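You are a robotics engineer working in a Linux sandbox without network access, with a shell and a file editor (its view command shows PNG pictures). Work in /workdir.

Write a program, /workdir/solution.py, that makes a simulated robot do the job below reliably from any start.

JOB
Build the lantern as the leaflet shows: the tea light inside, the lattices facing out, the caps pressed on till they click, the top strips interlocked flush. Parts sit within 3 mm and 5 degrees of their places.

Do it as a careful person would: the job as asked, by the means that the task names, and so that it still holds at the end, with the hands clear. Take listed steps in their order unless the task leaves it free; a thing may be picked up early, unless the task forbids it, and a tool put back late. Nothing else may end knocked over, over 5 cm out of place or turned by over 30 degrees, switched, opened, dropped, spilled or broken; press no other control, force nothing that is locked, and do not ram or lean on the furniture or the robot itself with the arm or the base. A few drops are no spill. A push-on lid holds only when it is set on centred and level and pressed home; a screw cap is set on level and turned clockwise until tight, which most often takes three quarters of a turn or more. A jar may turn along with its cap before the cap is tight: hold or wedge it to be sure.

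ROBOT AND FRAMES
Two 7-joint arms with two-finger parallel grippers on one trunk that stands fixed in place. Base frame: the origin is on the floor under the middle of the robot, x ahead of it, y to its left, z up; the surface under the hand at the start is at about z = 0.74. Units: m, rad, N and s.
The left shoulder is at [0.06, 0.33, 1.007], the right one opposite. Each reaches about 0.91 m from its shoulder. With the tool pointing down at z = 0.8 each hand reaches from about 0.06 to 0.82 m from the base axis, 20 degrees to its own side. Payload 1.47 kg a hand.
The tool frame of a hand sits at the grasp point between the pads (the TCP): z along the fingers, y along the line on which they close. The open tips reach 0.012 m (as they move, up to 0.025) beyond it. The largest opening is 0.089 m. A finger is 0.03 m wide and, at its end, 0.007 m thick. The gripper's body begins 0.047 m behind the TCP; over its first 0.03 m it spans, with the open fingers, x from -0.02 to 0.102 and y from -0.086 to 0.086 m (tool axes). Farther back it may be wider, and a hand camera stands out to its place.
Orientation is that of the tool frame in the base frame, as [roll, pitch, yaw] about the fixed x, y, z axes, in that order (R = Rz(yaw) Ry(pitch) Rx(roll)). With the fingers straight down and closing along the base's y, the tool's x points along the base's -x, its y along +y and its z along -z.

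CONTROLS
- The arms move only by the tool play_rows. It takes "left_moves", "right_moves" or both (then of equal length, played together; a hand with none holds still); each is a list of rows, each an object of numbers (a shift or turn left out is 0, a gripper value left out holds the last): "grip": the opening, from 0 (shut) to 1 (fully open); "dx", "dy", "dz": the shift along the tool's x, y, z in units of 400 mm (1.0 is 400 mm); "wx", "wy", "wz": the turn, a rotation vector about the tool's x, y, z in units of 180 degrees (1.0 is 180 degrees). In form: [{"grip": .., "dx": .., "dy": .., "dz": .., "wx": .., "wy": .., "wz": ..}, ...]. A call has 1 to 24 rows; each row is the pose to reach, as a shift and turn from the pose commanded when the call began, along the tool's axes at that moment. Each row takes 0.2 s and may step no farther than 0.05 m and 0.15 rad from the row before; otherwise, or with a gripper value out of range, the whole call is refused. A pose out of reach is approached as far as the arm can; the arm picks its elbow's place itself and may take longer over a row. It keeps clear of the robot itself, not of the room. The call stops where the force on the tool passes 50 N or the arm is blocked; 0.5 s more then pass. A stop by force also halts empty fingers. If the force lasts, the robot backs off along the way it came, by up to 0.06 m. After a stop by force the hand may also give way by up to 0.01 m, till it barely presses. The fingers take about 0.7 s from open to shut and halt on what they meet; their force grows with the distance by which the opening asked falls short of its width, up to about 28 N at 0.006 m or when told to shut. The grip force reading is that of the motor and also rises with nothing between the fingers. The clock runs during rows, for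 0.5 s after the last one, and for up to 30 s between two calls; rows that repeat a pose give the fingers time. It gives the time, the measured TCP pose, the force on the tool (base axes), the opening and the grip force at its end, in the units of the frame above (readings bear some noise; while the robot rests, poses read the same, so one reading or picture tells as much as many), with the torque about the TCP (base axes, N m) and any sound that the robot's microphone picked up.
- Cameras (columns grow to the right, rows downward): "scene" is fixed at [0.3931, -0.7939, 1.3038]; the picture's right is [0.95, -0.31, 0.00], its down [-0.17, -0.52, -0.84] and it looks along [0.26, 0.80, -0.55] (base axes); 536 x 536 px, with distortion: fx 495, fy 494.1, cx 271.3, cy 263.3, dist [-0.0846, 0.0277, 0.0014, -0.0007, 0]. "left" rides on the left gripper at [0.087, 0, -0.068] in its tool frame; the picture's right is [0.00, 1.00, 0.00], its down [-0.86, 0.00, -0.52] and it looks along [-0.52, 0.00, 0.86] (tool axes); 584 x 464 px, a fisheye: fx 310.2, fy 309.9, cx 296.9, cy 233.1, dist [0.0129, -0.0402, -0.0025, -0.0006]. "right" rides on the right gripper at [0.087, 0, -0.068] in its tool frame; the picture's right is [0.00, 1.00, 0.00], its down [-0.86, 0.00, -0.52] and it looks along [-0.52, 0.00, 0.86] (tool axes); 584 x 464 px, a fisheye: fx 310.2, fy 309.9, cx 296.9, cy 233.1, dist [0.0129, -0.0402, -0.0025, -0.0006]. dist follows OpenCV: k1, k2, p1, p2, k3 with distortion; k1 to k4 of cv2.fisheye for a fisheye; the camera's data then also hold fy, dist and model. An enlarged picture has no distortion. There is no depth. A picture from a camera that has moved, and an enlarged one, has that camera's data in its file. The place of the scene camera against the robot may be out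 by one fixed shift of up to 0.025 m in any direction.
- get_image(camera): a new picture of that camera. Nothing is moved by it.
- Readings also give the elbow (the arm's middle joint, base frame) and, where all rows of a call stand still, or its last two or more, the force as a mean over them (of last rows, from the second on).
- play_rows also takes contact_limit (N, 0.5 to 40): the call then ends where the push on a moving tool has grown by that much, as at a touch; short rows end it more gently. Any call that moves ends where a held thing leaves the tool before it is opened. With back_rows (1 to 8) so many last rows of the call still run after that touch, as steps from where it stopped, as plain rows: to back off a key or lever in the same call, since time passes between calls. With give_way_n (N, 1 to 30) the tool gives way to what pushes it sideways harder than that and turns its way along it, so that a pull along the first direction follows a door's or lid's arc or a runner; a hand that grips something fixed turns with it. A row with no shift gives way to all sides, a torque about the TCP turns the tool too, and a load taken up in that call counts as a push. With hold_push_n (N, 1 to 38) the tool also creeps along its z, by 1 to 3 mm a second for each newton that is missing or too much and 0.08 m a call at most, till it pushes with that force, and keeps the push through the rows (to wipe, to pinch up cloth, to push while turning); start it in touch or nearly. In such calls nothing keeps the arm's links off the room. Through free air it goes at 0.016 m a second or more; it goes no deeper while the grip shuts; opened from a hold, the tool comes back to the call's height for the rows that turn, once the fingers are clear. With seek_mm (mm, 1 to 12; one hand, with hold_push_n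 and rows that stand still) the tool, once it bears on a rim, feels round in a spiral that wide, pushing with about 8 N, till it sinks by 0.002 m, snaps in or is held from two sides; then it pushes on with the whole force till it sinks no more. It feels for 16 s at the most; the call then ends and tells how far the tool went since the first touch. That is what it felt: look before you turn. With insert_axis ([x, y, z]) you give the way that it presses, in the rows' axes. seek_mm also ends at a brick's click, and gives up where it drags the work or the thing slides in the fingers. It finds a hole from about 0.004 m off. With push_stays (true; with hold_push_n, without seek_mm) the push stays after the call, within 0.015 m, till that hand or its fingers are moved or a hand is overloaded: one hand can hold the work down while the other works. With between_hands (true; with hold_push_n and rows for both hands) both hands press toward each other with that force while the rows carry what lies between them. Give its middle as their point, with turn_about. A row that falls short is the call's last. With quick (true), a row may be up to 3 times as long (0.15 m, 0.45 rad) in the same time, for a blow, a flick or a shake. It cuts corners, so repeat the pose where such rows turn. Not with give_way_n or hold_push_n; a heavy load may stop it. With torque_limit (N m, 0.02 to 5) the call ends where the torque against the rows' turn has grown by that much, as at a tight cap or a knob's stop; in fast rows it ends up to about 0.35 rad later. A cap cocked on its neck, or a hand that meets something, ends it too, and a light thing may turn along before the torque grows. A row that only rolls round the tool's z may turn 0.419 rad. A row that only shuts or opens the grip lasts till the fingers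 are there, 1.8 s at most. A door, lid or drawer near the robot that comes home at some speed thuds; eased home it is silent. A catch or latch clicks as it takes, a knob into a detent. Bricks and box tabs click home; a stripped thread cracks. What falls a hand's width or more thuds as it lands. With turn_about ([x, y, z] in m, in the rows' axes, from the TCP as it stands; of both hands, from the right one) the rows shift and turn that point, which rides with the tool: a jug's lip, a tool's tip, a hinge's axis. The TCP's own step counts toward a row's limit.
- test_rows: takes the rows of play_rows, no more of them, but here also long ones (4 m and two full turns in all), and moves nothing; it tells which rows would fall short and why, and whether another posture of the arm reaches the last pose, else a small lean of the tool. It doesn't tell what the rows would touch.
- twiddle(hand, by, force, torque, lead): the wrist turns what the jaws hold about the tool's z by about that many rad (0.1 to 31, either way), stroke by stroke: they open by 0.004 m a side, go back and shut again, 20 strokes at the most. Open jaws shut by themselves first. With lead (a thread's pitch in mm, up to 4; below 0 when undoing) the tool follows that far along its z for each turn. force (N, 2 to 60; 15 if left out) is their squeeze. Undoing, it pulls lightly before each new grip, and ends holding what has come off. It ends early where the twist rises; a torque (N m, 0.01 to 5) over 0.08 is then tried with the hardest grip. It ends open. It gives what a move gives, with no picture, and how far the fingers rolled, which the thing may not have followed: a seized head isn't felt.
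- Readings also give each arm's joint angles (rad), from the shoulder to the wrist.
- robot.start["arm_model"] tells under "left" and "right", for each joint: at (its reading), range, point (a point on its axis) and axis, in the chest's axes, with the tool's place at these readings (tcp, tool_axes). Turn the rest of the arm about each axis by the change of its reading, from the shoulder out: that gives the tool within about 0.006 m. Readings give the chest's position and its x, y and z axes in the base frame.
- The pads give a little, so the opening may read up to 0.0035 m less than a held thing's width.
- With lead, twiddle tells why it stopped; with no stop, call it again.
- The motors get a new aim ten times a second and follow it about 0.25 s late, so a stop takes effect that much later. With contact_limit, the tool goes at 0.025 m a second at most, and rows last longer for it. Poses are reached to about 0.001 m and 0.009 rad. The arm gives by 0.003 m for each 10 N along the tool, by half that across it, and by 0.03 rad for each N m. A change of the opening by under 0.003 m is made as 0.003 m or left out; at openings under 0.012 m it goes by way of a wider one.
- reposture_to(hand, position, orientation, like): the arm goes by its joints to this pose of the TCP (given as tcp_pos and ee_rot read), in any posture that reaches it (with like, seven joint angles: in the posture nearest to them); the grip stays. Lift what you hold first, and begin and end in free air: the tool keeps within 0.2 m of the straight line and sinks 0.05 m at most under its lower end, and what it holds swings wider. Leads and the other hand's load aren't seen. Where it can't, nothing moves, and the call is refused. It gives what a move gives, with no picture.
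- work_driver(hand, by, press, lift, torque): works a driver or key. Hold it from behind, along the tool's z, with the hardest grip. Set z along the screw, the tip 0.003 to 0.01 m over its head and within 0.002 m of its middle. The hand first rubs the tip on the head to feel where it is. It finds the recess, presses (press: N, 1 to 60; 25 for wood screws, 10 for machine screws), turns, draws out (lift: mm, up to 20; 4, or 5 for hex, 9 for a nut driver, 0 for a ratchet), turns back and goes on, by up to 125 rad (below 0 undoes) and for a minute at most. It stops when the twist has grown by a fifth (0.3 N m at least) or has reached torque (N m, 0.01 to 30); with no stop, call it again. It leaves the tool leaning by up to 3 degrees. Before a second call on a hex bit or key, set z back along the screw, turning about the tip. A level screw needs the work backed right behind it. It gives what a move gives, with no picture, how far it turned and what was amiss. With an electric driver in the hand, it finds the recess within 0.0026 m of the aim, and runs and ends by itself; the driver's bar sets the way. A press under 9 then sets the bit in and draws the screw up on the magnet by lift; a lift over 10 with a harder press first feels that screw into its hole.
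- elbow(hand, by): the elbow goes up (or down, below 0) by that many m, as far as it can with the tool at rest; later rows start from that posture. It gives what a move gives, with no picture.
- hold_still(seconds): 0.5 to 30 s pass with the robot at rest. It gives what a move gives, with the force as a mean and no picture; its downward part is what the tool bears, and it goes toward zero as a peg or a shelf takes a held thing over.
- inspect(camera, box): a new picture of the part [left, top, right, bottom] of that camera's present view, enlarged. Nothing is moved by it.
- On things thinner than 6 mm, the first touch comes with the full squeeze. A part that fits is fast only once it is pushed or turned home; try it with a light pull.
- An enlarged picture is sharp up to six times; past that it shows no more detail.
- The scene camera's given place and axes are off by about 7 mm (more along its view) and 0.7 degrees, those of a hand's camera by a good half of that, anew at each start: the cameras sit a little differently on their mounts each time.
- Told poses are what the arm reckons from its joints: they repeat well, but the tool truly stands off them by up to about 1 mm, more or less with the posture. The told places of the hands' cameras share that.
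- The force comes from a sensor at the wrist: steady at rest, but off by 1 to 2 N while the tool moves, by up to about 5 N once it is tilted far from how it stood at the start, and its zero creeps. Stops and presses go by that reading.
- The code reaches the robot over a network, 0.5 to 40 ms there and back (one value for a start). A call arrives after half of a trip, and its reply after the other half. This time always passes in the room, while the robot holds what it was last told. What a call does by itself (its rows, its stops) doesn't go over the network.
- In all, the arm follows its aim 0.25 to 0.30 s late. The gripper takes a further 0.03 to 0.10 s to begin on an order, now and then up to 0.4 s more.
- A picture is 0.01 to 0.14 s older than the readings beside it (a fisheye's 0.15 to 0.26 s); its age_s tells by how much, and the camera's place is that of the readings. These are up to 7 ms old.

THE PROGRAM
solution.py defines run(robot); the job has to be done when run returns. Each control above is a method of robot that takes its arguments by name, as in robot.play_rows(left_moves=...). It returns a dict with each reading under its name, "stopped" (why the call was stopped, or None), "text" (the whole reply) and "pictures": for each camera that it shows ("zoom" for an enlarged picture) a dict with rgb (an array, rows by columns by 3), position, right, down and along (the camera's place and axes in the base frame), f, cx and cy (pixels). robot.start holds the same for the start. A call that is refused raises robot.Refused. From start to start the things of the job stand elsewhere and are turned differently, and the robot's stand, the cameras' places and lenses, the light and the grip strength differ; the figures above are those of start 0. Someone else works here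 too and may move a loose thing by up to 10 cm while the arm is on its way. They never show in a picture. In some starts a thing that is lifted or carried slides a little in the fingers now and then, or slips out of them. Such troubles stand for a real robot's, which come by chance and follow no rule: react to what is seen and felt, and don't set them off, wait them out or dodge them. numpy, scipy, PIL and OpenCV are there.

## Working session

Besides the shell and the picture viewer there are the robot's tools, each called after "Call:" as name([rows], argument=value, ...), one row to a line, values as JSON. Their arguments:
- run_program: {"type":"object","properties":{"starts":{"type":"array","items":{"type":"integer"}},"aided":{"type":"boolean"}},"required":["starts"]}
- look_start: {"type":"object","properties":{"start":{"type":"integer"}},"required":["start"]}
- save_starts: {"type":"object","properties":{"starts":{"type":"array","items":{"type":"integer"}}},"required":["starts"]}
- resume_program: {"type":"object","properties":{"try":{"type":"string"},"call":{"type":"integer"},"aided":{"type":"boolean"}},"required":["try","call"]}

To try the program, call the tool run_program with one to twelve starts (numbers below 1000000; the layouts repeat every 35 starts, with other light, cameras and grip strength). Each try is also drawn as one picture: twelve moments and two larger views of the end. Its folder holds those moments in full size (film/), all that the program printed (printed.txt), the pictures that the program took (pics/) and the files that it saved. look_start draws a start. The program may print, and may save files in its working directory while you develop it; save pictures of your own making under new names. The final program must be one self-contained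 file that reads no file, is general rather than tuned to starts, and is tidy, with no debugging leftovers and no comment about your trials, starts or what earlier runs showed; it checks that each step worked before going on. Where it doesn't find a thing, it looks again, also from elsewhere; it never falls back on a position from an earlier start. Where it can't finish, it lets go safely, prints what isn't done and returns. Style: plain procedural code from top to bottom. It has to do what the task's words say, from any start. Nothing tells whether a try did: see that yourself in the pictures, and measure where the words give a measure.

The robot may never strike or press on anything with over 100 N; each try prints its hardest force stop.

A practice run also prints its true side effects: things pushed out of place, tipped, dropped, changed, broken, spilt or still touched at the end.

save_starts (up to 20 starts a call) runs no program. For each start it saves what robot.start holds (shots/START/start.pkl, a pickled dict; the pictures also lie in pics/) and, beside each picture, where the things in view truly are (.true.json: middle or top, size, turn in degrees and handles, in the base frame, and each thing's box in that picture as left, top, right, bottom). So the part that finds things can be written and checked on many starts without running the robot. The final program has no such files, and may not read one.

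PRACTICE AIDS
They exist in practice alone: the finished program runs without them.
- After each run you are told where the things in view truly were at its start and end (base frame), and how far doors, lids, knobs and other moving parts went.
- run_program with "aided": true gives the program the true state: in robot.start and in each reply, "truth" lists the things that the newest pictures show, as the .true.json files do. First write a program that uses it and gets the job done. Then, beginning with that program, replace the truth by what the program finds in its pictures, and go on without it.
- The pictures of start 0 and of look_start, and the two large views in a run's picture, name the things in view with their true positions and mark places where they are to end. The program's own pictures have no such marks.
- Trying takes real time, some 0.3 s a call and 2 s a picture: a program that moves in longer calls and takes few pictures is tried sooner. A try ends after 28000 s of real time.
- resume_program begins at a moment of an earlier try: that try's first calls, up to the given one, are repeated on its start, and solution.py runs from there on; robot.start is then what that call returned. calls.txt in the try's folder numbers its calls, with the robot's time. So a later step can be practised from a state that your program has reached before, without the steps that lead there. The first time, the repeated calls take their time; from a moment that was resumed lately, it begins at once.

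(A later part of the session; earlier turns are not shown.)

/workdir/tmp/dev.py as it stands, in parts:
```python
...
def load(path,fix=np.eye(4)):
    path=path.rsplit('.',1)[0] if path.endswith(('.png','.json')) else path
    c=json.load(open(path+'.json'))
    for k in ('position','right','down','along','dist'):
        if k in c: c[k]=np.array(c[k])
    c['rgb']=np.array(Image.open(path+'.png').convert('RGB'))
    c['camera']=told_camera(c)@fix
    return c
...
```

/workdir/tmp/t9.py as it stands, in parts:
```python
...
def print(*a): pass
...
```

```bash
cd /workdir; cat runs/013_start4/trace.txt | cut -c1-200
```

```text
  side post 2 [303.85 295.5  216.17 229.  ]
  side post 1 [194.13 183.04 136.04 151.06]
  side post 1 [352.31 253.68 195.62 290.14]
  side post 2 [339.03 253.62 181.57 263.48]
  side lower strip 0 [298.76 270.1 ]
  side lower strip 0 [347.6  304.04]
  side upper strip 1 [276.8  234.32]
  side upper strip 1 [183.04 157.47]
  lattice 117
  lattice 252
  lattice 208
  lattice 241
== call 37 base t=84 wall=72
site [0.67 0.14] [0.52 0.12]
aside lower strip left -0.0 [0.44 0.08] [ 0.44 -0.11]
    #1 lower_strip m=0.93 [-1.5  -1.08 -0.03 -0.03  0.15  1.12]
  side lower strip 0 [339.14 298.85]
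  width 0.0082 [0.1, 0.0, 0.1] 27.9 [ 0.89  0.64  0.5  -3.59  2.    1.84]
    #2 lantern m=0.99 [-1.05  0.86 -0.55  0.04 -0.03 -0.36]
  recess left -0.2 [ 0.  0. -1.]
  dragged False [1.1, 0.4, 0.2]
    #3 lantern m=0.96 [ 4.91  0.62  0.25  0.05 -0.05 -4.37]
== call 57 light t=136 wall=105
light right -0.0 0
    #4 light m=0.92 [ 0.01 -0.29  0.49 -0.03 -0.01 -0.  ]
  width 0.0367 [-0.2, -0.5, 0.0] 27.9 [-0.44  1.06 -0.73 -1.59  2.   -1.8 ]
    #5 lantern m=0.99 [ 0.09 -2.68 -2.03 -0.15 -0.05  0.03]
    #5 light m=1.00 [ 0.99  1.04  0.4   0.03 -0.76  0.01]
  align [ -0.17  -1.87  -2.81   7.7  -10.03   0.  ]
    #6 lantern m=0.99 [ 0.11  1.42 -0.32 -0.11 -0.07  0.03]
    #6 light m=0.99 [-0.02  0.2   0.01 -0.01 -0.42  0.  ]
  align [ -0.82   1.42   0.75  14.88 -13.51  -0.  ]
    #7 lantern m=0.99 [-0.2  -0.36 -0.37 -0.12 -0.07 -0.03]
    #7 light m=0.99 [ 0.08 -0.03  0.    0.01 -0.29  0.  ]
  align [  0.35   0.02   0.6   19.27 -16.27  -0.  ]
  down 3.5 1.4 [-0.4, -0.9, 0.7]
    #8 lantern m=0.98 [-0.01  0.07 -1.11 -0.07 -0.04 -0.01]
    #8 light m=0.96 [-0.33  0.49  1.52 -0.3   0.14  0.  ]
  seat 0.96 [-0.33  0.49  1.52 -0.3   0.14  0.  ]
== call 75 post t=163 wall=127
post right 0.17 3
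    #9 post m=0.86 [ 2.38  2.31 -1.88  0.1  -0.11 -0.36]
  side post 0 [351.76 261.82 178.81 269.88]
  width 0.0218 [-0.4, 0.1, 0.1] 27.4 [ 1.07 -0.4  -0.08  0.34  1.47 -4.22]
    #10 lantern m=1.00 [ 0.49 -0.43 -1.54 -0.05  0.05  0.05]
    #10 post m=0.91 [-1.31  1.12 -1.32  0.46  0.44 -0.03]
  align [-0.95  0.16 -4.49  3.38 -7.1   0.07]
  down 3.5 -0.2 [-0.1, -0.2, 0.0]
    #11 lantern m=0.99 [ 1.37  0.61  0.56  0.08 -0.02  0.06]
    #11 post m=0.91 [ 0.23 -0.3  -1.69  0.07 -0.06  0.01]
  seat 0.91 [ 0.23 -0.3  -1.69  0.07 -0.06  0.01]
== call 88 post t=182 wall=146
post right -0.0 1
    #12 post m=0.89 [-1.31  1.11  0.68 -0.2   0.04  0.12]
  side post 0 [383.2  280.45 206.09 305.74]
  width 0.0218 [-0.4, -0.5, 0.3] 28.0 [ 0.01 -0.41 -0.84  0.59  2.    2.04]
    #13 lantern m=0.96 [-2.21 -0.43 -1.94 -0.08  0.02  0.08]
    #13 post m=0.94 [-1.3   1.15  1.68  0.35  0.33 -0.01]
  align [ 0.14  1.06 -1.42  5.06  8.07 -2.09]
    #14 lantern m=0.96 [ 0.02  0.94 -0.63 -0.04 -0.    0.04]
    #14 post m=0.98 [-0.26 -0.01  0.34 -0.    0.18  0.02]
  align [ 0.99 -0.41 -0.01  7.87  8.31 -0.95]
    #15 lantern m=0.96 [-0.22 -0.33 -0.76 -0.03  0.01  0.01]
    #15 post m=0.97 [ 0.03  0.1  -0.01 -0.07  0.   -0.01]
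  align [-0.33  0.61  0.41  2.07  0.75 -0.91]
  down 3.5 11.0 [-0.1, -0.7, -0.3]
  down 7 11.0 [-0.1, -0.5, -0.5]
    #16 lantern m=0.94 [ 0.44 -0.54 -1.53 -0.07  0.03 -0.22]
    #16 post m=0.96 [-0.19 -0.01  0.12 -0.59  0.06  0.05]
  align [ 0.32  0.86  0.36  3.54 -8.87 -3.89]
  down 3.5 -0.2 [-0.1, -0.6, 0.2]
    #17 lantern m=0.89 [ 0.27  0.34  0.24  0.   -0.23  0.1 ]
    #17 post m=0.96 [-0.36  0.8  -2.58 -0.24 -0.03 -0.13]
  seat 0.96 [-0.36  0.8  -2.58 -0.24 -0.03 -0.13]
== call 110 post t=211 wall=176
post left -0.0 2
    #18 post m=0.89 [-0.98  0.33 -0.26 -0.05  0.05  0.19]
  side post 0 [225.66 206.8  141.79 164.5 ]
  width 0.0218 [-0.1, 0.0, 0.0] 27.8 [ 0.23 -0.17  0.03 -1.59 -2.    2.37]
    #19 lantern m=0.96 [ 2.11  1.14  0.56 -0.14 -0.1  -0.1 ]
    #19 post m=0.95 [-1.58  1.67 -0.39  0.21  0.71 -0.02]
  align [-0.47 -1.83 -2.4  14.76  8.98 -3.1 ]
    #20 lantern m=0.97 [-0.06  0.25  0.54 -0.12 -0.06  0.04]
    #20 post m=0.94 [-0.05 -0.14  0.28  0.07  0.16 -0.03]
  align [ 0.32 -0.57 -0.05  1.25  2.42  2.06]
  down 3.5 -1.4 [-0.2, -0.1, 0.6]
    #21 lantern m=0.98 [ 0.11 -0.08  1.2   0.12  0.02 -0.1 ]
    #21 post m=0.93 [-0.64  0.47 -1.54  0.02  0.17  0.02]
  seat 0.93 [-0.64  0.47 -1.54  0.02  0.17  0.02]
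== call 127 post t=242 wall=202
post left -0.0 0
    #22 post m=0.94 [ 0.76 -0.92  0.11  0.04  0.08 -0.51]
  side post 0 [350.78 336.86 245.87 264.08]
  width 0.0218 [0.1, -0.1, 0.3] 28.2 [ 0.73  0.73  0.5   0.41 -0.   -3.69]
    #23 lantern m=0.95 [ 0.07  0.01  0.17 -0.04  0.14 -0.08]
    #23 post m=0.94 [-1.09  1.37 -0.6   0.4   0.49 -0.08]
  align [-0.98  0.92 -2.58 -9.25 -2.98  0.45]
    #24 lantern m=0.94 [ 0.1  -0.31  0.51 -0.03  0.13 -0.  ]
    #24 post m=0.97 [-0.06  0.05  0.05 -0.   -0.06 -0.  ]
  align [ 0.2  -0.13  0.4  -8.02 -3.18  0.36]
  down 3.5 -1.6 [-0.3, 0.2, 0.2]
    #25 lantern m=0.96 [ 0.43  0.53  1.33 -0.    0.01  0.07]
    #25 post m=0.95 [ 0.1  -0.71 -1.33 -0.04 -0.06 -0.12]
  seat 0.95 [ 0.1  -0.71 -1.33 -0.04 -0.06 -0.12]
== call 144 panel t=270 wall=228
panel left -0.0 0
    #26 panel m=0.89 [ 1.24 -0.52 -0.38  0.13  0.01  0.01]
  width 0.0059 [0.2, 0.0, 0.1] 27.1 [-0.04  0.08  0.35 -0.41  5.    0.46]
    #27 lantern m=0.93 [-2.35 -0.29 -0.52  0.06  0.13  0.06]
    #27 lantern m=0.86 [-0.24 -0.08 -0.15  0.03 -0.01 -0.02]
    #27 panel m=0.93 [-0.51  1.29 -0.64  0.17 -0.53  0.04]
  align [-0.93  0.74 -1.33  2.09 -8.97  2.85]
    #28 lantern m=0.95 [ 0.88 -0.82  0.22  0.03 -0.03 -0.05]
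    #28 lantern m=0.98 [-0.07 -0.04 -0.08 -0.06 -0.03  0.02]
    #28 panel m=0.83 [ 0.15  0.23 -0.13  0.09  0.03 -0.4 ]
  align [  0.48  -0.4    0.39  -1.53 -11.7   -4.49]
    #29 lantern m=0.94 [-0.32  0.45  0.21  0.04  0.03  0.  ]
    #29 lantern m=0.95 [-0.07 -0.06 -0.11 -0.04 -0.06  0.02]
    #29 panel m=0.88 [ 0.32  0.22 -0.29 -0.03  0.18 -0.24]
  align [-1.87 -0.37 -0.29 -2.38  3.89 -6.71]
    #30 lantern m=0.94 [ 0.37 -0.23  0.12  0.05 -0.02 -0.02]
    #30 lantern m=0.96 [-0.   -0.06 -0.   -0.05 -0.04  0.06]
    #30 panel m=0.85 [ 0.25 -0.01 -0.08  0.01  0.1  -0.04]
  align [ 0.2  -0.1  -0.28 -2.56  5.28 -6.99]
  down 3.5 0.6 [0.4, -0.1, 0.6]
    #31 lantern m=0.94 [-0.03 -0.33  0.27 -0.04 -0.01 -0.02]
    #31 lantern m=0.95 [-0.08 -0.01 -0.13  0.05  0.    0.01]
    #31 panel m=0.94 [ 0.09  0.11  0.16  0.02  0.08 -0.12]
  seat 0.94 [ 0.09  0.11  0.16  0.02  0.08 -0.12]
== call 166 panel t=306 wall=264
panel left -0.0 3
    #32 panel m=0.93 [ 0.54 -0.85 -0.46  0.06 -0.01  0.04]
  width 0.0059 [0.3, 0.0, 0.2] 26.9 [ 1.06  0.05 -0.24  1.59  2.    3.83]
    #33 lantern m=0.93 [-1.21  1.88  0.18  0.03  0.01 -0.04]
    #33 lantern m=0.94 [ 0.03 -0.1  -0.09  0.08  0.01 -0.09]
    #33 panel m=0.90 [-0.24  1.35 -0.37  0.14 -0.61 -0.15]
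  align [-0.23 -0.95 -0.65 -4.7  -9.95 -5.91]
    #34 lantern m=0.94 [ 0.36 -0.09  0.46  0.06 -0.02 -0.03]
    #34 lantern m=0.93 [ 0.07 -0.12 -0.07  0.02  0.02 -0.07]
    #34 panel m=0.90 [ 0.11  0.19 -0.15  0.09 -0.02 -0.28]
  align [ 0.47 -0.18 -0.51 -1.62 -2.57 -2.2 ]
    #35 lantern m=0.91 [-0.02 -0.05  0.83  0.06 -0.04  0.  ]
    #35 lantern m=0.92 [ 0.05 -0.13 -0.01 -0.01  0.01 -0.03]
    #35 panel m=0.90 [-0.03 -0.01  0.03  0.04 -0.04  0.05]
  align [ 0.38 -0.05  1.13 -2.47 -3.5  -0.62]
  down 3.5 -0.3 [0.2, -0.2, 0.7]
    #36 lantern m=0.90 [-0.22 -0.31  0.19  0.   -0.03  0.  ]
    #36 lantern m=0.92 [-0.06 -0.03 -0.22  0.1   0.07 -0.07]
    #36 panel m=0.99 [ 0.05 -0.33 -0.07 -0.07  0.06 -0.31]
  seat 0.99 [ 0.05 -0.33 -0.07 -0.07  0.06 -0.31]
== call 185 panel t=336 wall=298
panel left -0.0 2
    #37 panel m=0.97 [ 0.1   1.42  0.2   0.07 -0.03  0.16]
  width 0.0059 [-0.6, -0.2, 0.6] 27.1 [ 0.3  -0.22  0.12  3.59 -0.   -2.47]
    #38 lantern m=0.94 [ 0.21 -1.27 -0.14 -0.07  0.14  0.08]
    #38 lantern m=0.95 [ 0.    0.05 -0.04  0.01  0.04  0.05]
    #38 panel m=0.92 [ 0.64  1.21  0.19  0.22 -0.31 -0.03]
  align [ 0.22  0.94 -0.1   4.66 -1.35  4.22]
    #39 lantern m=0.94 [ 0.64 -0.28  0.4  -0.05  0.04  0.02]
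    #39 lantern m=0.94 [-0.04  0.16 -0.    0.05  0.05  0.16]
    #39 panel m=0.83 [ 0.55  0.27 -0.28  0.08  0.31 -0.44]
  align [ 1.    0.11 -0.28  6.35 -4.9  -1.08]
    #40 lantern m=0.93 [ 0.01  0.03  0.14 -0.06  0.09 -0.  ]
    #40 lantern m=0.93 [-0.05  0.08  0.03  0.01  0.05  0.09]
    #40 panel m=0.85 [ 0.31 -0.03 -0.37  0.    0.18 -0.06]
  align [ 0.87  0.63 -0.59  5.82 -8.67 -3.38]
    #41 lantern m=0.94 [-0.09  0.04  0.35 -0.04  0.04  0.04]
    #41 lantern m=0.96 [-0.02  0.13 -0.    0.04  0.04  0.14]
    #41 panel m=0.86 [ 0.13  0.09 -0.27 -0.07  0.09 -0.01]
  align [-0.08  0.35  0.5   3.8   2.45 -1.98]
  down 3.5 0.9 [1.5, -0.2, 0.6]
    #42 lantern m=0.90 [-0.34  0.05  0.14  0.01  0.05  0.12]
    #42 lantern m=0.88 [-0.03  0.09  0.01  0.14 -0.01  0.08]
    #42 panel m=0.92 [-0.09  0.06  0.21 -0.1  -0.03 -0.45]
  seat 0.92 [-0.09  0.06  0.21 -0.1  -0.03 -0.45]
== call 208 panel t=374 wall=345
panel left -0.0 1
    #43 panel m=0.96 [ 0.38 -0.65  0.04  0.04  0.02  0.02]
  width 0.0059 [0.5, -0.2, 0.2] 27.1 [ 0.02  0.55  0.46  3.59 -4.   -1.47]
    #44 lantern m=0.91 [ 0.85  0.53 -0.7  -0.03 -0.01 -0.01]
    #44 lantern m=0.91 [ 0.18 -0.35  0.05 -0.01  0.02  0.06]
    #44 panel m=0.86 [ 0.3   1.48 -0.34  0.01 -0.15 -0.17]
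  align [ 1.08  0.95 -1.14  1.11 -1.79 -0.35]
    #45 lantern m=0.93 [ 0.46  0.08 -0.4   0.01 -0.1  -0.04]
    #45 lantern m=0.88 [ 0.31 -0.46  0.11 -0.01  0.03  0.14]
    #45 panel m=0.85 [ 0.21  0.17 -0.12  0.09  0.09 -0.26]
  align [-0.14 -0.12  0.27 -2.08 -0.77 -4.1 ]
  down 3.5 0.5 [0.1, -0.1, 0.3]
    #46 lantern m=0.90 [-0.08 -0.27 -0.2   0.01  0.05 -0.08]
    #46 lantern m=0.96 [ 0.23 -0.06  0.05 -0.15  0.04  0.08]
    #46 panel m=0.97 [ 0.13  0.01 -0.02  0.1   0.09 -0.13]
  seat 0.97 [ 0.13  0.01 -0.02  0.1   0.09 -0.13]
== call 226 frame t=406 wall=380
frame left -0.0 0
    #47 frame m=0.93 [-0.56 -1.   -0.45 -0.01  0.01 -0.61]
  width 0.0281 [-0.2, -0.2, 0.6] 28.2 [-0.81 -0.11 -0.73 -1.6  -7.   -1.05]
    #48 lantern m=0.88 [-1.5  -0.25 -0.06 -0.01  0.1   0.05]
    #48 frame m=0.98 [ 0.53  0.89 -0.04  0.06  0.46  0.  ]
  align [-2.95  0.59 -2.28  0.33  5.75  4.54]
    #49 lantern m=0.92 [ 0.82  0.56 -0.38 -0.01 -0.04  0.23]
    #49 frame m=0.98 [ 0.02  0.05  0.02  0.01  0.01 -0.02]
  align [ 0.55 -0.13 -0.8   0.25  3.33  8.27]
  down 3.5 0.6 [0.2, -0.2, -0.1]
    #50 lantern m=0.89 [-0.1  -0.33  0.35  0.03  0.05 -0.08]
    #50 frame m=0.96 [-0.12 -0.23 -0.21 -0.05 -0.01 -0.19]
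  seat 0.96 [-0.12 -0.23 -0.21 -0.05 -0.01 -0.19]
== call 241 cap t=430 wall=406
cap right 0.7 0
    #51 cap m=1.00 [-0.52 -1.92  1.16 -0.01  0.01 -0.  ]
  width 0.0195 [-0.2, 0.0, -0.5] 28.0 [-0.66  0.    0.48 -1.62  3.87  1.22]
    #52 lantern m=0.97 [ 1.1   0.34 -0.88  0.03 -0.19 -0.08]
    #52 lantern m=0.98 [-0.04 -0.01  0.02  0.    0.    0.07]
    #52 cap m=0.92 [ 1.18  0.96 -1.09 -0.02 -0.07 -0.02]
  align [-0.34 -1.29 -4.26 -3.03 -0.36 -0.  ]
    #53 lantern m=0.95 [-1.25 -0.29 -0.56  0.01  0.13  0.06]
    #53 lantern m=1.00 [-0.03 -0.04 -0.13  0.01  0.01  0.03]
    #53 cap m=0.92 [ 0.17  0.03 -0.21 -0.   -0.02 -0.  ]
  align [ 0.1   0.15 -0.33  2.19 -2.94  0.  ]
  down 3.5 4.1 [-1.3, -0.1, 0.0]
    #54 lantern m=0.97 [ 0.6   0.99 -0.21  0.22 -0.05  0.05]
    #54 lantern m=1.00 [ 0.02  0.03 -0.17 -0.    0.02 -0.05]
    #54 cap m=1.00 [ 0.02 -0.49  3.55 -0.11  0.08 -0.  ]
  seat 1.0 [ 0.02 -0.49  3.55 -0.11  0.08 -0.  ]
== call 259 cap t=462 wall=436
cap right -0.0 1
    #55 cap m=0.84 [-1.16 -0.98  0.37  0.01  0.    0.  ]
  width 0.0199 [-0.1, -0.8, -0.2] 27.9 [ 0.62  0.26 -0.03  0.41  7.   -1.4 ]
    #56 lantern m=0.88 [-1.92 -1.3  -0.44  0.03 -0.15 -0.14]
    #56 lantern m=0.89 [ 0.24 -0.14  0.22 -0.15  0.01 -0.1 ]
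    #56 cap m=0.99 [ 0.08  1.06 -1.3  -0.02  0.13  0.01]
  align [-1.15 -1.63 -4.12 -2.15  0.53 -0.  ]
    #57 lantern m=0.91 [-0.2  -0.3  -0.27  0.03 -0.09 -0.04]
    #57 lantern m=0.90 [ 0.13 -0.22 -0.14 -0.12  0.01 -0.05]
    #57 cap m=0.98 [ 0.12 -0.   -0.16 -0.01  0.08  0.01]
  align [-0.61 -0.44 -0.53 -3.17  2.34 -0.  ]
  down 3.5 2.6 [-0.6, -0.5, 0.7]
    #58 lantern m=0.91 [ 0.2   0.31 -0.07  0.09 -0.1   0.06]
    #58 lantern m=0.94 [-0.08 -0.11 -0.17  0.01 -0.06 -0.05]
    #58 cap m=0.97 [-0.11  0.05  2.51  0.07 -0.01 -0.  ]
  seat 0.97 [-0.11  0.05  2.51  0.07 -0.01 -0.  ]
== call 274 cap t=485 wall=461
cap left -0.0 3
    #59 cap m=0.82 [ 1.53  0.13  0.63  0.   -0.03 -0.  ]
  width 0.0195 [0.2, -0.1, 0.1] 27.6 [ 0.25 -1.11 -0.27 -1.6   3.    2.2 ]
    #60 lantern m=0.94 [ 0.12  0.96 -0.02 -0.18  0.03  0.2 ]
    #60 lantern m=0.96 [-0.12  0.04 -0.    0.05  0.01 -0.12]
    #60 cap m=0.85 [-0.18  1.07 -0.45 -0.05 -0.06 -0.  ]
  align [-2.09 -0.13 -3.51  2.63 -3.83 -0.  ]
    #61 lantern m=0.91 [ 0.25 -0.42  0.18 -0.12  0.02 -0.09]
    #61 lantern m=0.95 [-0.12  0.05  0.03  0.05  0.01 -0.13]
    #61 cap m=0.87 [ 0.04  0.25 -0.08 -0.    0.1   0.  ]
  align [-0.05  0.96 -0.32  0.77 -1.88 -0.  ]
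  down 3.5 2.1 [0.1, -0.3, 0.7]
    #62 lantern m=0.93 [ 0.27 -1.15  0.73 -0.06 -0.22 -0.12]
    #62 lantern m=0.95 [ 0.06 -0.04 -0.03  0.05  0.    0.06]
    #62 cap m=0.89 [-0.48  0.52  2.47 -0.02 -0.07  0.  ]
  seat 0.89 [-0.48  0.52  2.47 -0.02 -0.07  0.  ]
== call 292 cap t=516 wall=493
cap left -0.0 2
    #63 cap m=0.76 [ 1.71 -1.2   0.99  0.   -0.02  0.  ]
  width 0.0199 [0.1, -0.2, 0.1] 27.1 [ 0.34 -0.61  0.   -5.59  0.   -1.4 ]
    #64 lantern m=0.88 [ 2.42  0.6   0.68 -0.05 -0.1  -0.03]
    #64 lantern m=0.90 [-0.1   0.26 -0.03 -0.05  0.04  0.11]
    #64 cap m=1.00 [-0.21  1.47 -0.48 -0.    0.11  0.02]
  align [ 1.32  0.25 -2.   -0.79  6.14 -0.  ]
    #65 lantern m=0.86 [-0.22  0.3   0.29 -0.04 -0.09  0.08]
    #65 lantern m=0.91 [-0.08  0.28  0.01 -0.05  0.05  0.11]
    #65 cap m=1.00 [ 0.13  0.03 -0.18  0.03  0.15  0.02]
  align [ 0.26  0.83 -0.84 -2.22  8.21 -0.  ]
  down 3.5 2.5 [0.2, -0.1, 1.0]
    #66 lantern m=0.94 [-0.24  0.28  0.43  0.06 -0.08 -0.02]
    #66 lantern m=0.97 [-0.05  0.04 -0.1  -0.06  0.03  0.06]
    #66 cap m=0.92 [ 0.46  0.1   2.22 -0.03 -0.01  0.  ]
  seat 0.92 [ 0.46  0.1   2.22 -0.03 -0.01  0.  ]
== call 308 press t=539 wall=518
    #67 lantern m=0.94 [ 0.53 -0.29  0.94  0.12 -0.17 -0.12]
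    #67 lantern m=0.97 [ 0.03  0.05 -0.06  0.03  0.02 -0.06]
  press 15 -0.8 [-0.8, 0.8, 13.9] []
  press 28 -1.9 [-7.2, 4.6, 35.3] ['heard: snap']
  press 40 -2.0 [0.4, -0.1, 3.6] ['stops so far: 1, the hardest at 59 N', 'stopped in row 3 (left hand): the force on the tool passed i']
== call 315 press t=548 wall=534
    #68 lantern m=0.88 [-0.73  0.53  0.18 -0.   -0.05  0.08]
    #68 lantern m=0.98 [-0.01 -0.03 -0.11 -0.02 -0.06  0.02]
  press 15 0.5 [-0.4, 0.6, 13.1] ['stops so far: 1, the hardest at 59 N']
  press 28 -0.9 [-0.7, 1.4, 31.1] ['heard: snap', 'stops so far: 1, the hardest at 59 N']
  press 40 -2.7 [0.3, -0.5, 0.4] ['stops so far: 2, the hardest at 59 N', 'stopped in row 4 (left hand): the force on the tool passed i']
== call 322 press t=556 wall=555
TROUBLE the left hand did not get there (None) es: [0.035, -0.408, -0.634, 1.913, -0.237, 1.567, 0.148]
right_elbow: [-0.0159, -0.364, 1.2932]
left joints allow a turn about the tool's z of: [5.061, -1.571]
chest position: [0.0001, 0.0001, 1.007]
chest axes: [[1.0, 0.0, 0.0], [0.0, 1.0, 0.0], [0.0, 0.0, 1.0]]
stops so far: 2, the hardest at 59 N
== call 323 trouble t=558 wall=556
WALL {'play_rows': 442, 'get_image': 13, 'inspect': 48}
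```

View /workdir/runs/013_start4/film.png

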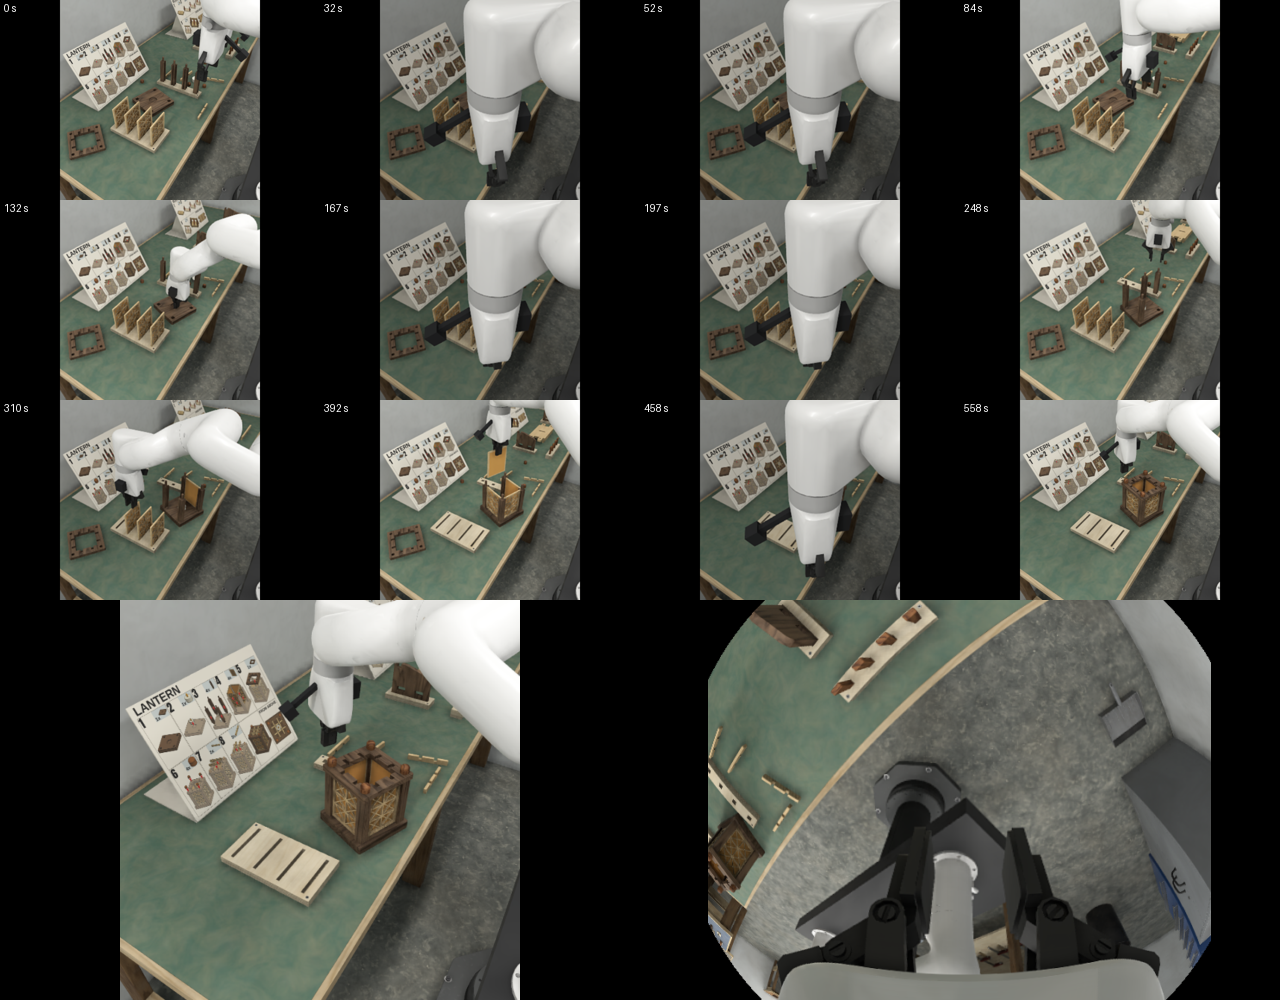

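```bash
cd /workdir; grep -v "^    #" runs/013_start3/trace.txt | cut -c1-170 | tail -75; python3 - <<'E'
import pickle,numpy as np
for r in ('013_start4','013_start3'):
    L=pickle.load(open(f'runs/{r}/log.pkl','rb'))
    print(len(L)); print(L[-1][2].keys())
    for i,(n,a,q) in enumerate(L):
        if i>len(L)-14 and n=='play_rows':
            h='left' if 'left_moves' in a else 'right'
            print(i,n,len(a[h+'_moves']),{k:v for k,v in a.items() if 'moves' not in k},q[h+'_tcp_pos'],q[h+'_ee_rot'],q[h+'_contact_force'],q['stopped'])
    import collections
    c=collections.Counter()
    for n,a,q in L:
        for l in q['text'].split('\n'):
            if 'heard' in l: c[l]+=1
    print(c)
    print(L[-3][2]['text'])
E
```

```text
panel left -0.0 2
  width 0.006 [-1.0, -1.1, 1.0] 26.9 [ 0.03 -0.95  0.13  3.6  -4.    1.75]
  align [ 0.89 -0.01 -0.11 -2.76  3.14  0.92]
  align [ 1.75  0.65 -1.07 -0.2  -4.5   0.83]
  align [-1.4  -1.04  0.44 -1.46  3.01 -0.11]
  align [ 1.4   0.24  0.15 -2.59 -3.6  -4.09]
  align [ 0.09  0.22 -0.08 -2.23 -5.05 -2.09]
  down 3.5 0.6 [1.1, -0.7, 0.8]
  seat 1.0 [-0.05 -0.15 -0.05  0.18 -0.04  0.05]
== call 165 panel t=286 wall=262
panel left -0.0 0
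  width 0.006 [0.2, -0.5, 0.4] 27.0 [ 0.87  0.29  0.33  0.59 -2.   -4.67]
  align [-0.59  1.5  -1.42  1.11 -0.97 11.83]
  align [ -0.56  -0.11   1.1    2.01  -2.78 -10.52]
  align [ 0.47  0.86 -0.08  2.19 -1.65 -0.46]
  align [-0.76  0.37 -0.56  1.67  1.74 -1.36]
  down 3.5 0.3 [0.0, -1.3, 0.9]
  seat 1.0 [ 0.21  0.13 -0.36 -0.16  0.12 -0.  ]
== call 186 panel t=319 wall=300
panel left -0.0 1
  width 0.006 [-0.2, -1.0, 0.5] 27.4 [-0.06 -0.28  0.44 -1.59  0.   -2.09]
  align [ 0.58  0.82 -0.15 -2.18 -2.6  -4.56]
  align [-0.43  0.59 -0.86  0.23 -1.29 -0.48]
  down 3.5 0.8 [0.4, -0.7, 0.8]
  seat 1.0 [ 0.23 -0.09 -0.24  0.1   0.11 -0.12]
== call 204 frame t=353 wall=340
frame left -0.0 0
  width 0.0279 [0.4, -0.4, 0.9] 28.0 [-0.27 -1.08 -0.32 -0.6  -2.   -4.88]
  align [ 3.87 -0.04 -3.13 -2.17 -3.92  2.61]
  align [-0.34 -0.21  0.37 -2.13 -4.51 -0.31]
  down 3.5 0.2 [0.4, 0.2, 0.8]
  seat 0.97 [ 0.32  0.14 -0.2  -0.02 -0.02 -0.12]
== call 220 cap t=380 wall=369
cap right -0.0 0
  width 0.02 [0.1, -0.1, 0.2] 28.2 [ 1.16  0.75 -0.08  0.4  -5.   -1.6 ]
  align [ 1.52 -0.69 -2.92  3.43 -1.2  -0.  ]
  align [ 0.4   0.32  0.    5.12 -0.47 -0.  ]
  down 3.5 2.4 [0.1, 0.1, 0.3]
  seat 0.93 [ 0.49 -0.15  1.94 -0.02  0.11 -0.  ]
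== call 237 cap t=409 wall=397
cap right -0.0 3
  width 0.0196 [0.1, 0.0, 0.0] 28.6 [ 1.04  0.91  0.01  0.6  -2.    5.8 ]
  align [-0.19 -1.82 -1.91 -0.27 -0.3   0.  ]
  align [ 0.49  0.13 -1.01 -1.66 -3.75 -0.  ]
  down 3.5 2.7 [0.0, -0.2, 0.5]
  seat 0.85 [-0.11  0.23  2.41  0.03 -0.08  0.  ]
== call 253 cap t=431 wall=422
cap right -0.0 1
  width 0.02 [0.1, 0.0, 0.2] 27.8 [ 1.03  0.48 -0.07 -0.41  0.   -1.6 ]
  align [ 1.91 -0.87 -2.76 -2.59 -1.04 -0.  ]
  align [-0.93  0.3  -0.08 -2.1  -0.55  0.  ]
  down 3.5 9.0 [0.2, 0.0, 0.0]
  down 7 2.5 [0.0, 0.3, 1.1]
  seat 0.83 [-0.17 -0.67  2.3  -0.01  0.12 -0.  ]
== call 270 cap t=456 wall=450
cap left -0.0 2
  width 0.0196 [0.3, -0.5, 0.7] 28.4 [ 0.22  0.38 -0.35 -1.59 -0.    5.6 ]
  align [-1.66  3.34 -3.37 -3.02  3.63 -0.  ]
  align [ 1.56  0.71  0.63 -6.78  3.5   0.  ]
  align [-0.56 -0.1   1.01 -8.77  4.62  0.  ]
  down 3.5 2.1 [0.5, -0.5, 1.3]
  seat 0.93 [-0.35  0.41  2.07  0.02 -0.04  0.  ]
== call 289 press t=485 wall=482
  press 15 -0.3 [-1.1, -0.1, 13.3] []
  press 28 -1.3 [-4.3, 0.9, 32.9] ['heard: snap']
  press 40 -2.1 [0.1, -0.1, 1.3] ['stops so far: 1, the hardest at 55 N', 'stopped in row 4 (left hand): the force on the tool passed i']
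== call 296 press t=495 wall=502
TROUBLE the left hand did not get there (None) les: [0.216, -0.471, -0.744, 1.902, -0.316, 1.595, 0.22]
right_elbow: [-0.029, -0.386, 1.286]
left joints allow a turn about the tool's z of: [4.538, -2.094]
chest position: [0.0, 0.0, 1.0071]
chest axes: [[1.0, 0.0001, 0.0], [-0.0001, 1.0, 0.0], [0.0, 0.0, 1.0]]
stops so far: 1, the hardest at 55 N
== call 297 trouble t=496 wall=503
WALL {'play_rows': 396, 'get_image': 12, 'inspect': 43}
325
dict_keys(['stopped', 'text', 'taken'])
312 play_rows 3 {'contact_limit': 28} [0.4589, 0.0896, 0.9441] [3.129, -0.009, 1.05] [-7.2, 4.6, 35.3] None
313 play_rows 4 {'contact_limit': 40} [0.4611, 0.0896, 0.944] [3.126, -0.01, 1.052] [0.4, -0.1, 3.6] stopped in row 3 (left hand): the force on the tool passed its limit at 59 N (the readings are from after the stop); the commanded pose is now the measured one
314 play_rows 4 {} [0.46, 0.0891, 0.9735] [3.126, -0.01, 1.051] [0.1, -0.1, 0.0] None
315 play_rows 4 {} [0.5621, 0.0458, 0.9713] [3.127, -0.01, 1.051] [0.2, -0.2, -0.2] None
317 play_rows 3 {} [0.5563, 0.0515, 0.957] [3.126, -0.01, 1.051] [0.1, -0.2, 0.2] None
318 play_rows 5 {'contact_limit': 15} [0.5585, 0.0496, 0.9455] [3.115, -0.012, 1.05] [-0.4, 0.6, 13.1] None
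319 play_rows 3 {'contact_limit': 28} [0.5619, 0.0482, 0.9441] [3.098, -0.014, 1.051] [-0.7, 1.4, 31.1] None
320 play_rows 4 {'contact_limit': 40} [0.5673, 0.0461, 0.9423] [3.081, -0.015, 1.054] [0.3, -0.5, 0.4] stopped in row 4 (left hand): the force on the tool passed its limit at 53 N (the readings are from after the stop); the commanded pose is now the measured one
321 play_rows 4 {} [0.5648, 0.0458, 0.9729] [3.077, -0.017, 1.055] [0.4, 0.0, -0.1] None
322 play_rows 4 {} [0.6101, 0.1458, 0.9719] [3.083, -0.012, 1.053] [0.3, -0.1, 0.0] None
Counter({'heard: snap': 2})
time_s: 558.0
left_tcp_pos: [0.6101, 0.1458, 0.9719]
left_ee_rot: [3.083, -0.012, 1.053]
left_contact_force: [0.3, -0.1, 0.0]
left_moment: [0.01, 0.04, 0.0]
left_width: 0.0
left_finger_force: 22.2
left_joint angles: [-0.154, 0.372, 0.572, 1.625, -0.22, 1.148, 1.517]
left_elbow: [0.2099, 0.3249, 1.2639]
right_tcp_pos: [0.3292, -0.6003, 1.1188]
right_ee_rot: [3.14, 0.002, -0.705]
right_contact_force: [-0.2, -0.4, -0.1]
right_moment: [0.05, -0.02, 0.0]
right_width: 0.0339
right_finger_force: 0.0
right_joint angles: [0.035, -0.408, -0.634, 1.913, -0.237, 1.567, 0.148]
right_elbow: [-0.0159, -0.364, 1.2932]
left joints allow a turn about the tool's z of: [5.061, -1.571]
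chest position: [0.0001, 0.0001, 1.007]
chest axes: [[1.0, 0.0, 0.0], [0.0, 1.0, 0.0], [0.0, 0.0, 1.0]]
stops so far: 2, the hardest at 59 N
299
dict_keys(['stopped', 'text', 'taken'])
286 play_rows 1 {} [0.5998, 0.0993, 0.9326] [-3.141, 0.0, 1.119] [0.4, -0.6, 0.5] None
287 play_rows 5 {} [0.5997, 0.0992, 0.9731] [3.14, 0.0, 1.119] [0.6, -0.2, 0.7] None
289 play_rows 5 {} [0.4996, -0.0196, 0.9705] [3.14, 0.0, 1.052] [0.4, -0.4, 0.8] None
291 play_rows 3 {} [0.4993, -0.0189, 0.9575] [3.14, 0.0, 1.044] [0.5, -0.6, 0.7] None
292 play_rows 5 {'contact_limit': 15} [0.5011, -0.0199, 0.9452] [3.131, 0.004, 1.045] [-1.1, -0.1, 13.3] None
293 play_rows 3 {'contact_limit': 28} [0.5032, -0.0218, 0.9442] [3.119, 0.009, 1.044] [-4.3, 0.9, 32.9] None
294 play_rows 4 {'contact_limit': 40} [0.5049, -0.0259, 0.9434] [3.106, 0.018, 1.042] [0.1, -0.1, 1.3] stopped in row 4 (left hand): the force on the tool passed its limit at 55 N (the readings are from after the stop); the commanded pose is now the measured one
295 play_rows 4 {} [0.5037, -0.0248, 0.9734] [3.107, 0.016, 1.04] [0.1, -0.6, 0.5] None
296 play_rows 4 {} [0.4984, 0.0853, 0.9666] [3.107, 0.018, 1.042] [0.5, -0.9, 0.4] None
Counter({'heard: snap': 1})
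time_s: 496.2
left_tcp_pos: [0.4984, 0.0853, 0.9666]
left_ee_rot: [3.107, 0.018, 1.042]
left_contact_force: [0.5, -0.9, 0.4]
left_moment: [0.15, 0.08, 0.02]
left_width: 0.0
left_finger_force: 22.8
left_joint angles: [-1.77, -0.134, 2.231, 1.95, 0.141, 1.08, 1.445]
left_elbow: [0.1148, 0.2681, 1.2928]
right_tcp_pos: [0.3303, -0.5997, 1.1214]
right_ee_rot: [3.14, -0.004, -0.698]
right_contact_force: [-0.1, -0.2, -0.2]
right_moment: [0.0, -0.03, 0.01]
right_width: 0.0341
right_finger_force: 0.0
right_joint angles: [0.216, -0.471, -0.744, 1.902, -0.316, 1.595, 0.22]
right_elbow: [-0.029, -0.386, 1.286]
left joints allow a turn about the tool's z of: [4.538, -2.094]
chest position: [0.0, 0.0, 1.0071]
chest axes: [[1.0, 0.0001, 0.0], [-0.0001, 1.0, 0.0], [0.0, 0.0, 1.0]]
stops so far: 1, the hardest at 55 N
```

```bash
cd /workdir; python3 - <<'E'
import pickle,numpy as np
L=pickle.load(open('runs/013_start4/log.pkl','rb'))
for i in (311,312,318,319,320,321,322):
    n,a,q=L[i]; print(i,{k:v for k,v in a.items() if 'moves' not in k}); print([ {k:round(v*(400 if k[0]=='d' else 180),2) for k,v in r.items()} for r in a['left_moves']][-1]); print({k:v for k,v in q.items() if k!='text' and not k.startswith('right') and not k.startswith('chest')}); print([l for l in q['text'].split('\n') if not l.startswith(('right','chest','left_'))]); print()
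import collections
c=collections.Counter()
for n,a,q in L:
    if 'contact_limit' in a: c[(a['contact_limit'],str(q['stopped'])[:150], tuple(k for k in q if not k.startswith(('left','right','chest'))))]+=1
for k,v in c.items(): print(v,k)
E
```

```text
311 {'contact_limit': 15}
{'dx': -0.02, 'dy': 0.03, 'dz': 21.0, 'wx': 0.0, 'wy': 0.0, 'wz': 0.0}
{'stopped': None, 'time_s': 544.3, 'left_tcp_pos': [0.4575, 0.0905, 0.9452], 'left_ee_rot': [3.137, -0.003, 1.049], 'left_contact_force': [-0.8, 0.8, 13.9], 'left_moment': [0.03, 0.08, 0.0], 'left_width': 0.0, 'left_finger_force': 22.4, 'left_joint angles': [-0.171, 0.002, 0.716, 2.107, -0.005, 1.03, 1.595], 'left_elbow': [0.105, 0.3032, 1.2999], "left joints allow a turn about the tool's z of": [4.538, -1.396]}
['time_s: 544.3', "left joints allow a turn about the tool's z of: [4.538, -1.396]"]

312 {'contact_limit': 28}
{'dx': -0.01, 'dy': 0.02, 'dz': 13.4, 'wx': 0.0, 'wy': 0.0, 'wz': 0.0}
{'stopped': None, 'time_s': 545.4, 'left_tcp_pos': [0.4589, 0.0896, 0.9441], 'left_ee_rot': [3.129, -0.009, 1.05], 'left_contact_force': [-7.2, 4.6, 35.3], 'left_moment': [0.19, 0.25, 0.01], 'left_width': 0.0, 'left_finger_force': 22.5, 'left_joint angles': [-0.168, 0.007, 0.716, 2.107, -0.016, 1.019, 1.604], 'left_elbow': [0.107, 0.3029, 1.3001], "left joints allow a turn about the tool's z of": [4.538, -1.396], 'heard': 'snap'}
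['time_s: 545.4', "left joints allow a turn about the tool's z of: [4.538, -1.396]", 'heard: snap']

318 {'contact_limit': 15}
{'dx': -0.08, 'dy': -0.12, 'dz': 21.0, 'wx': 0.0, 'wy': 0.0, 'wz': 0.0}
{'stopped': None, 'time_s': 552.5, 'left_tcp_pos': [0.5585, 0.0496, 0.9455], 'left_ee_rot': [3.115, -0.012, 1.05], 'left_contact_force': [-0.4, 0.6, 13.1], 'left_moment': [0.05, 0.08, 0.0], 'left_width': 0.0, 'left_finger_force': 22.1, 'left_joint angles': [-0.028, 0.408, 0.649, 1.665, -0.283, 1.134, 1.749], 'left_elbow': [0.216, 0.3019, 1.2591], "left joints allow a turn about the tool's z of": [5.236, -1.396], 'stops so far': '1, the hardest at 59 N'}
['time_s: 552.5', "left joints allow a turn about the tool's z of: [5.236, -1.396]", 'stops so far: 1, the hardest at 59 N']

319 {'contact_limit': 28}
{'dx': -0.06, 'dy': -0.09, 'dz': 14.7, 'wx': 0.0, 'wy': 0.0, 'wz': 0.0}
{'stopped': None, 'time_s': 553.6, 'left_tcp_pos': [0.5619, 0.0482, 0.9441], 'left_ee_rot': [3.098, -0.014, 1.051], 'left_contact_force': [-0.7, 1.4, 31.1], 'left_moment': [0.06, 0.13, 0.01], 'left_width': 0.0, 'left_finger_force': 21.9, 'left_joint angles': [-0.024, 0.41, 0.646, 1.672, -0.288, 1.11, 1.751], 'left_elbow': [0.216, 0.3019, 1.2591], "left joints allow a turn about the tool's z of": [5.236, -1.396], 'heard': 'snap', 'stops so far': '1, the hardest at 59 N'}
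['time_s: 553.6', "left joints allow a turn about the tool's z of: [5.236, -1.396]", 'heard: snap', 'stops so far: 1, the hardest at 59 N']

320 {'contact_limit': 40}
{'dx': -0.07, 'dy': -0.11, 'dz': 18.1, 'wx': 0.0, 'wy': 0.0, 'wz': 0.0}
{'stopped': 'stopped in row 4 (left hand): the force on the tool passed its limit at 53 N (the readings are from after the stop); the commanded pose is now the measured one', 'time_s': 555.1, 'left_tcp_pos': [0.5673, 0.0461, 0.9423], 'left_ee_rot': [3.081, -0.015, 1.054], 'left_contact_force': [0.3, -0.5, 0.4], 'left_moment': [0.07, 0.05, -0.01], 'left_width': 0.0, 'left_finger_force': 22.8, 'left_joint angles': [-0.012, 0.412, 0.63, 1.674, -0.291, 1.084, 1.754], 'left_elbow': [0.217, 0.3011, 1.2592], "left joints allow a turn about the tool's z of": [5.236, -1.396], 'stops so far': '2, the hardest at 59 N', 'stopped in row 4 (left hand)': 'the force on the tool passed its limit at 53 N (the readings are from after the stop); the commanded pose is now the measured one'}
['time_s: 555.1', "left joints allow a turn about the tool's z of: [5.236, -1.396]", 'stops so far: 2, the hardest at 59 N', 'stopped in row 4 (left hand): the force on the tool passed its limit at 53 N (the readings are from after the stop); the commanded pose is now the measured one']

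321 {}
{'dx': 0.12, 'dy': 0.17, 'dz': -30.0, 'wx': 0.0, 'wy': 0.0, 'wz': 0.0}
{'stopped': None, 'time_s': 556.4, 'left_tcp_pos': [0.5648, 0.0458, 0.9729], 'left_ee_rot': [3.077, -0.017, 1.055], 'left_contact_force': [0.4, 0.0, -0.1], 'left_moment': [-0.01, 0.05, 0.0], 'left_width': 0.0, 'left_finger_force': 22.9, 'left_joint angles': [-0.012, 0.377, 0.637, 1.628, -0.265, 1.154, 1.738], 'left_elbow': [0.2081, 0.301, 1.264], "left joints allow a turn about the tool's z of": [5.236, -1.396], 'stops so far': '2, the hardest at 59 N'}
['time_s: 556.4', "left joints allow a turn about the tool's z of: [5.236, -1.396]", 'stops so far: 2, the hardest at 59 N']

322 {}
{'dx': 108.74, 'dy': -10.0, 'dz': 2.6, 'wx': 0.33, 'wy': -0.23, 'wz': 0.09}
{'stopped': None, 'time_s': 558.0, 'left_tcp_pos': [0.6101, 0.1458, 0.9719], 'left_ee_rot': [3.083, -0.012, 1.053], 'left_contact_force': [0.3, -0.1, 0.0], 'left_moment': [0.01, 0.04, 0.0], 'left_width': 0.0, 'left_finger_force': 22.2, 'left_joint angles': [-0.154, 0.372, 0.572, 1.625, -0.22, 1.148, 1.517], 'left_elbow': [0.2099, 0.3249, 1.2639], "left joints allow a turn about the tool's z of": [5.061, -1.571], 'stops so far': '2, the hardest at 59 N'}
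['time_s: 558.0', "left joints allow a turn about the tool's z of: [5.061, -1.571]", 'stops so far: 2, the hardest at 59 N']

16 (5, 'None', ('stopped', 'text', 'time_s'))
15 (10, 'None', ('stopped', 'text', 'time_s'))
1 (3, "stopped in row 4 (left hand): the force on the tool changed by as much as was asked; the commanded pose now lies on the row's line, as far along as th", ('stopped', 'text', 'time_s', 'stopped in row 4 (left hand)'))
1 (3, "stopped in row 5 (left hand): the force on the tool changed by as much as was asked; the commanded pose now lies on the row's line, as far along as th", ('stopped', 'text', 'time_s', 'stopped in row 5 (left hand)'))
3 (12, 'None', ('stopped', 'text', 'time_s'))
4 (3.5, "stopped in row 5 (right hand): the force on the tool changed by as much as was asked; the commanded pose now lies on the row's line, as far along as t", ('stopped', 'text', 'time_s', 'stopped in row 5 (right hand)'))
2 (3.5, "stopped in row 6 (right hand): the force on the tool changed by as much as was asked; the commanded pose now lies on the row's line, as far along as t", ('stopped', 'text', 'time_s', 'stopped in row 6 (right hand)'))
1 (7, "stopped in row 3 (right hand): the force on the tool changed by as much as was asked; the commanded pose now lies on the row's line, as far along as t", ('stopped', 'text', 'time_s', 'stopped in row 3 (right hand)'))
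2 (3.5, "stopped in row 6 (left hand): the force on the tool changed by as much as was asked; the commanded pose now lies on the row's line, as far along as th", ('stopped', 'text', 'time_s', 'stopped in row 6 (left hand)'))
4 (3, 'None', ('stopped', 'text', 'time_s'))
4 (3.5, 'None', ('stopped', 'text', 'time_s'))
2 (3.5, "stopped in row 4 (left hand): the force on the tool changed by as much as was asked; the commanded pose now lies on the row's line, as far along as th", ('stopped', 'text', 'time_s', 'stopped in row 4 (left hand)'))
2 (3.5, "stopped in row 3 (left hand): the force on the tool changed by as much as was asked; the commanded pose now lies on the row's line, as far along as th", ('stopped', 'text', 'time_s', 'stopped in row 3 (left hand)'))
1 (3.5, "stopped in row 8 (left hand): the force on the tool changed by as much as was asked; the commanded pose now lies on the row's line, as far along as th", ('stopped', 'text', 'time_s', 'stopped in row 8 (left hand)'))
2 (3.5, "stopped in row 5 (left hand): the force on the tool changed by as much as was asked; the commanded pose now lies on the row's line, as far along as th", ('stopped', 'text', 'time_s', 'stopped in row 5 (left hand)'))
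1 (15, 'None', ('stopped', 'text', 'time_s'))
1 (28, 'None', ('stopped', 'text', 'time_s', 'heard'))
1 (40, 'stopped in row 3 (left hand): the force on the tool passed its limit at 59 N (the readings are from after the stop); the commanded pose is now the mea', ('stopped', 'text', 'time_s', 'stops so far', 'stopped in row 3 (left hand)'))
1 (15, 'None', ('stopped', 'text', 'time_s', 'stops so far'))
1 (28, 'None', ('stopped', 'text', 'time_s', 'heard', 'stops so far'))
1 (40, 'stopped in row 4 (left hand): the force on the tool passed its limit at 53 N (the readings are from after the stop); the commanded pose is now the mea', ('stopped', 'text', 'time_s', 'stops so far', 'stopped in row 4 (left hand)'))
```

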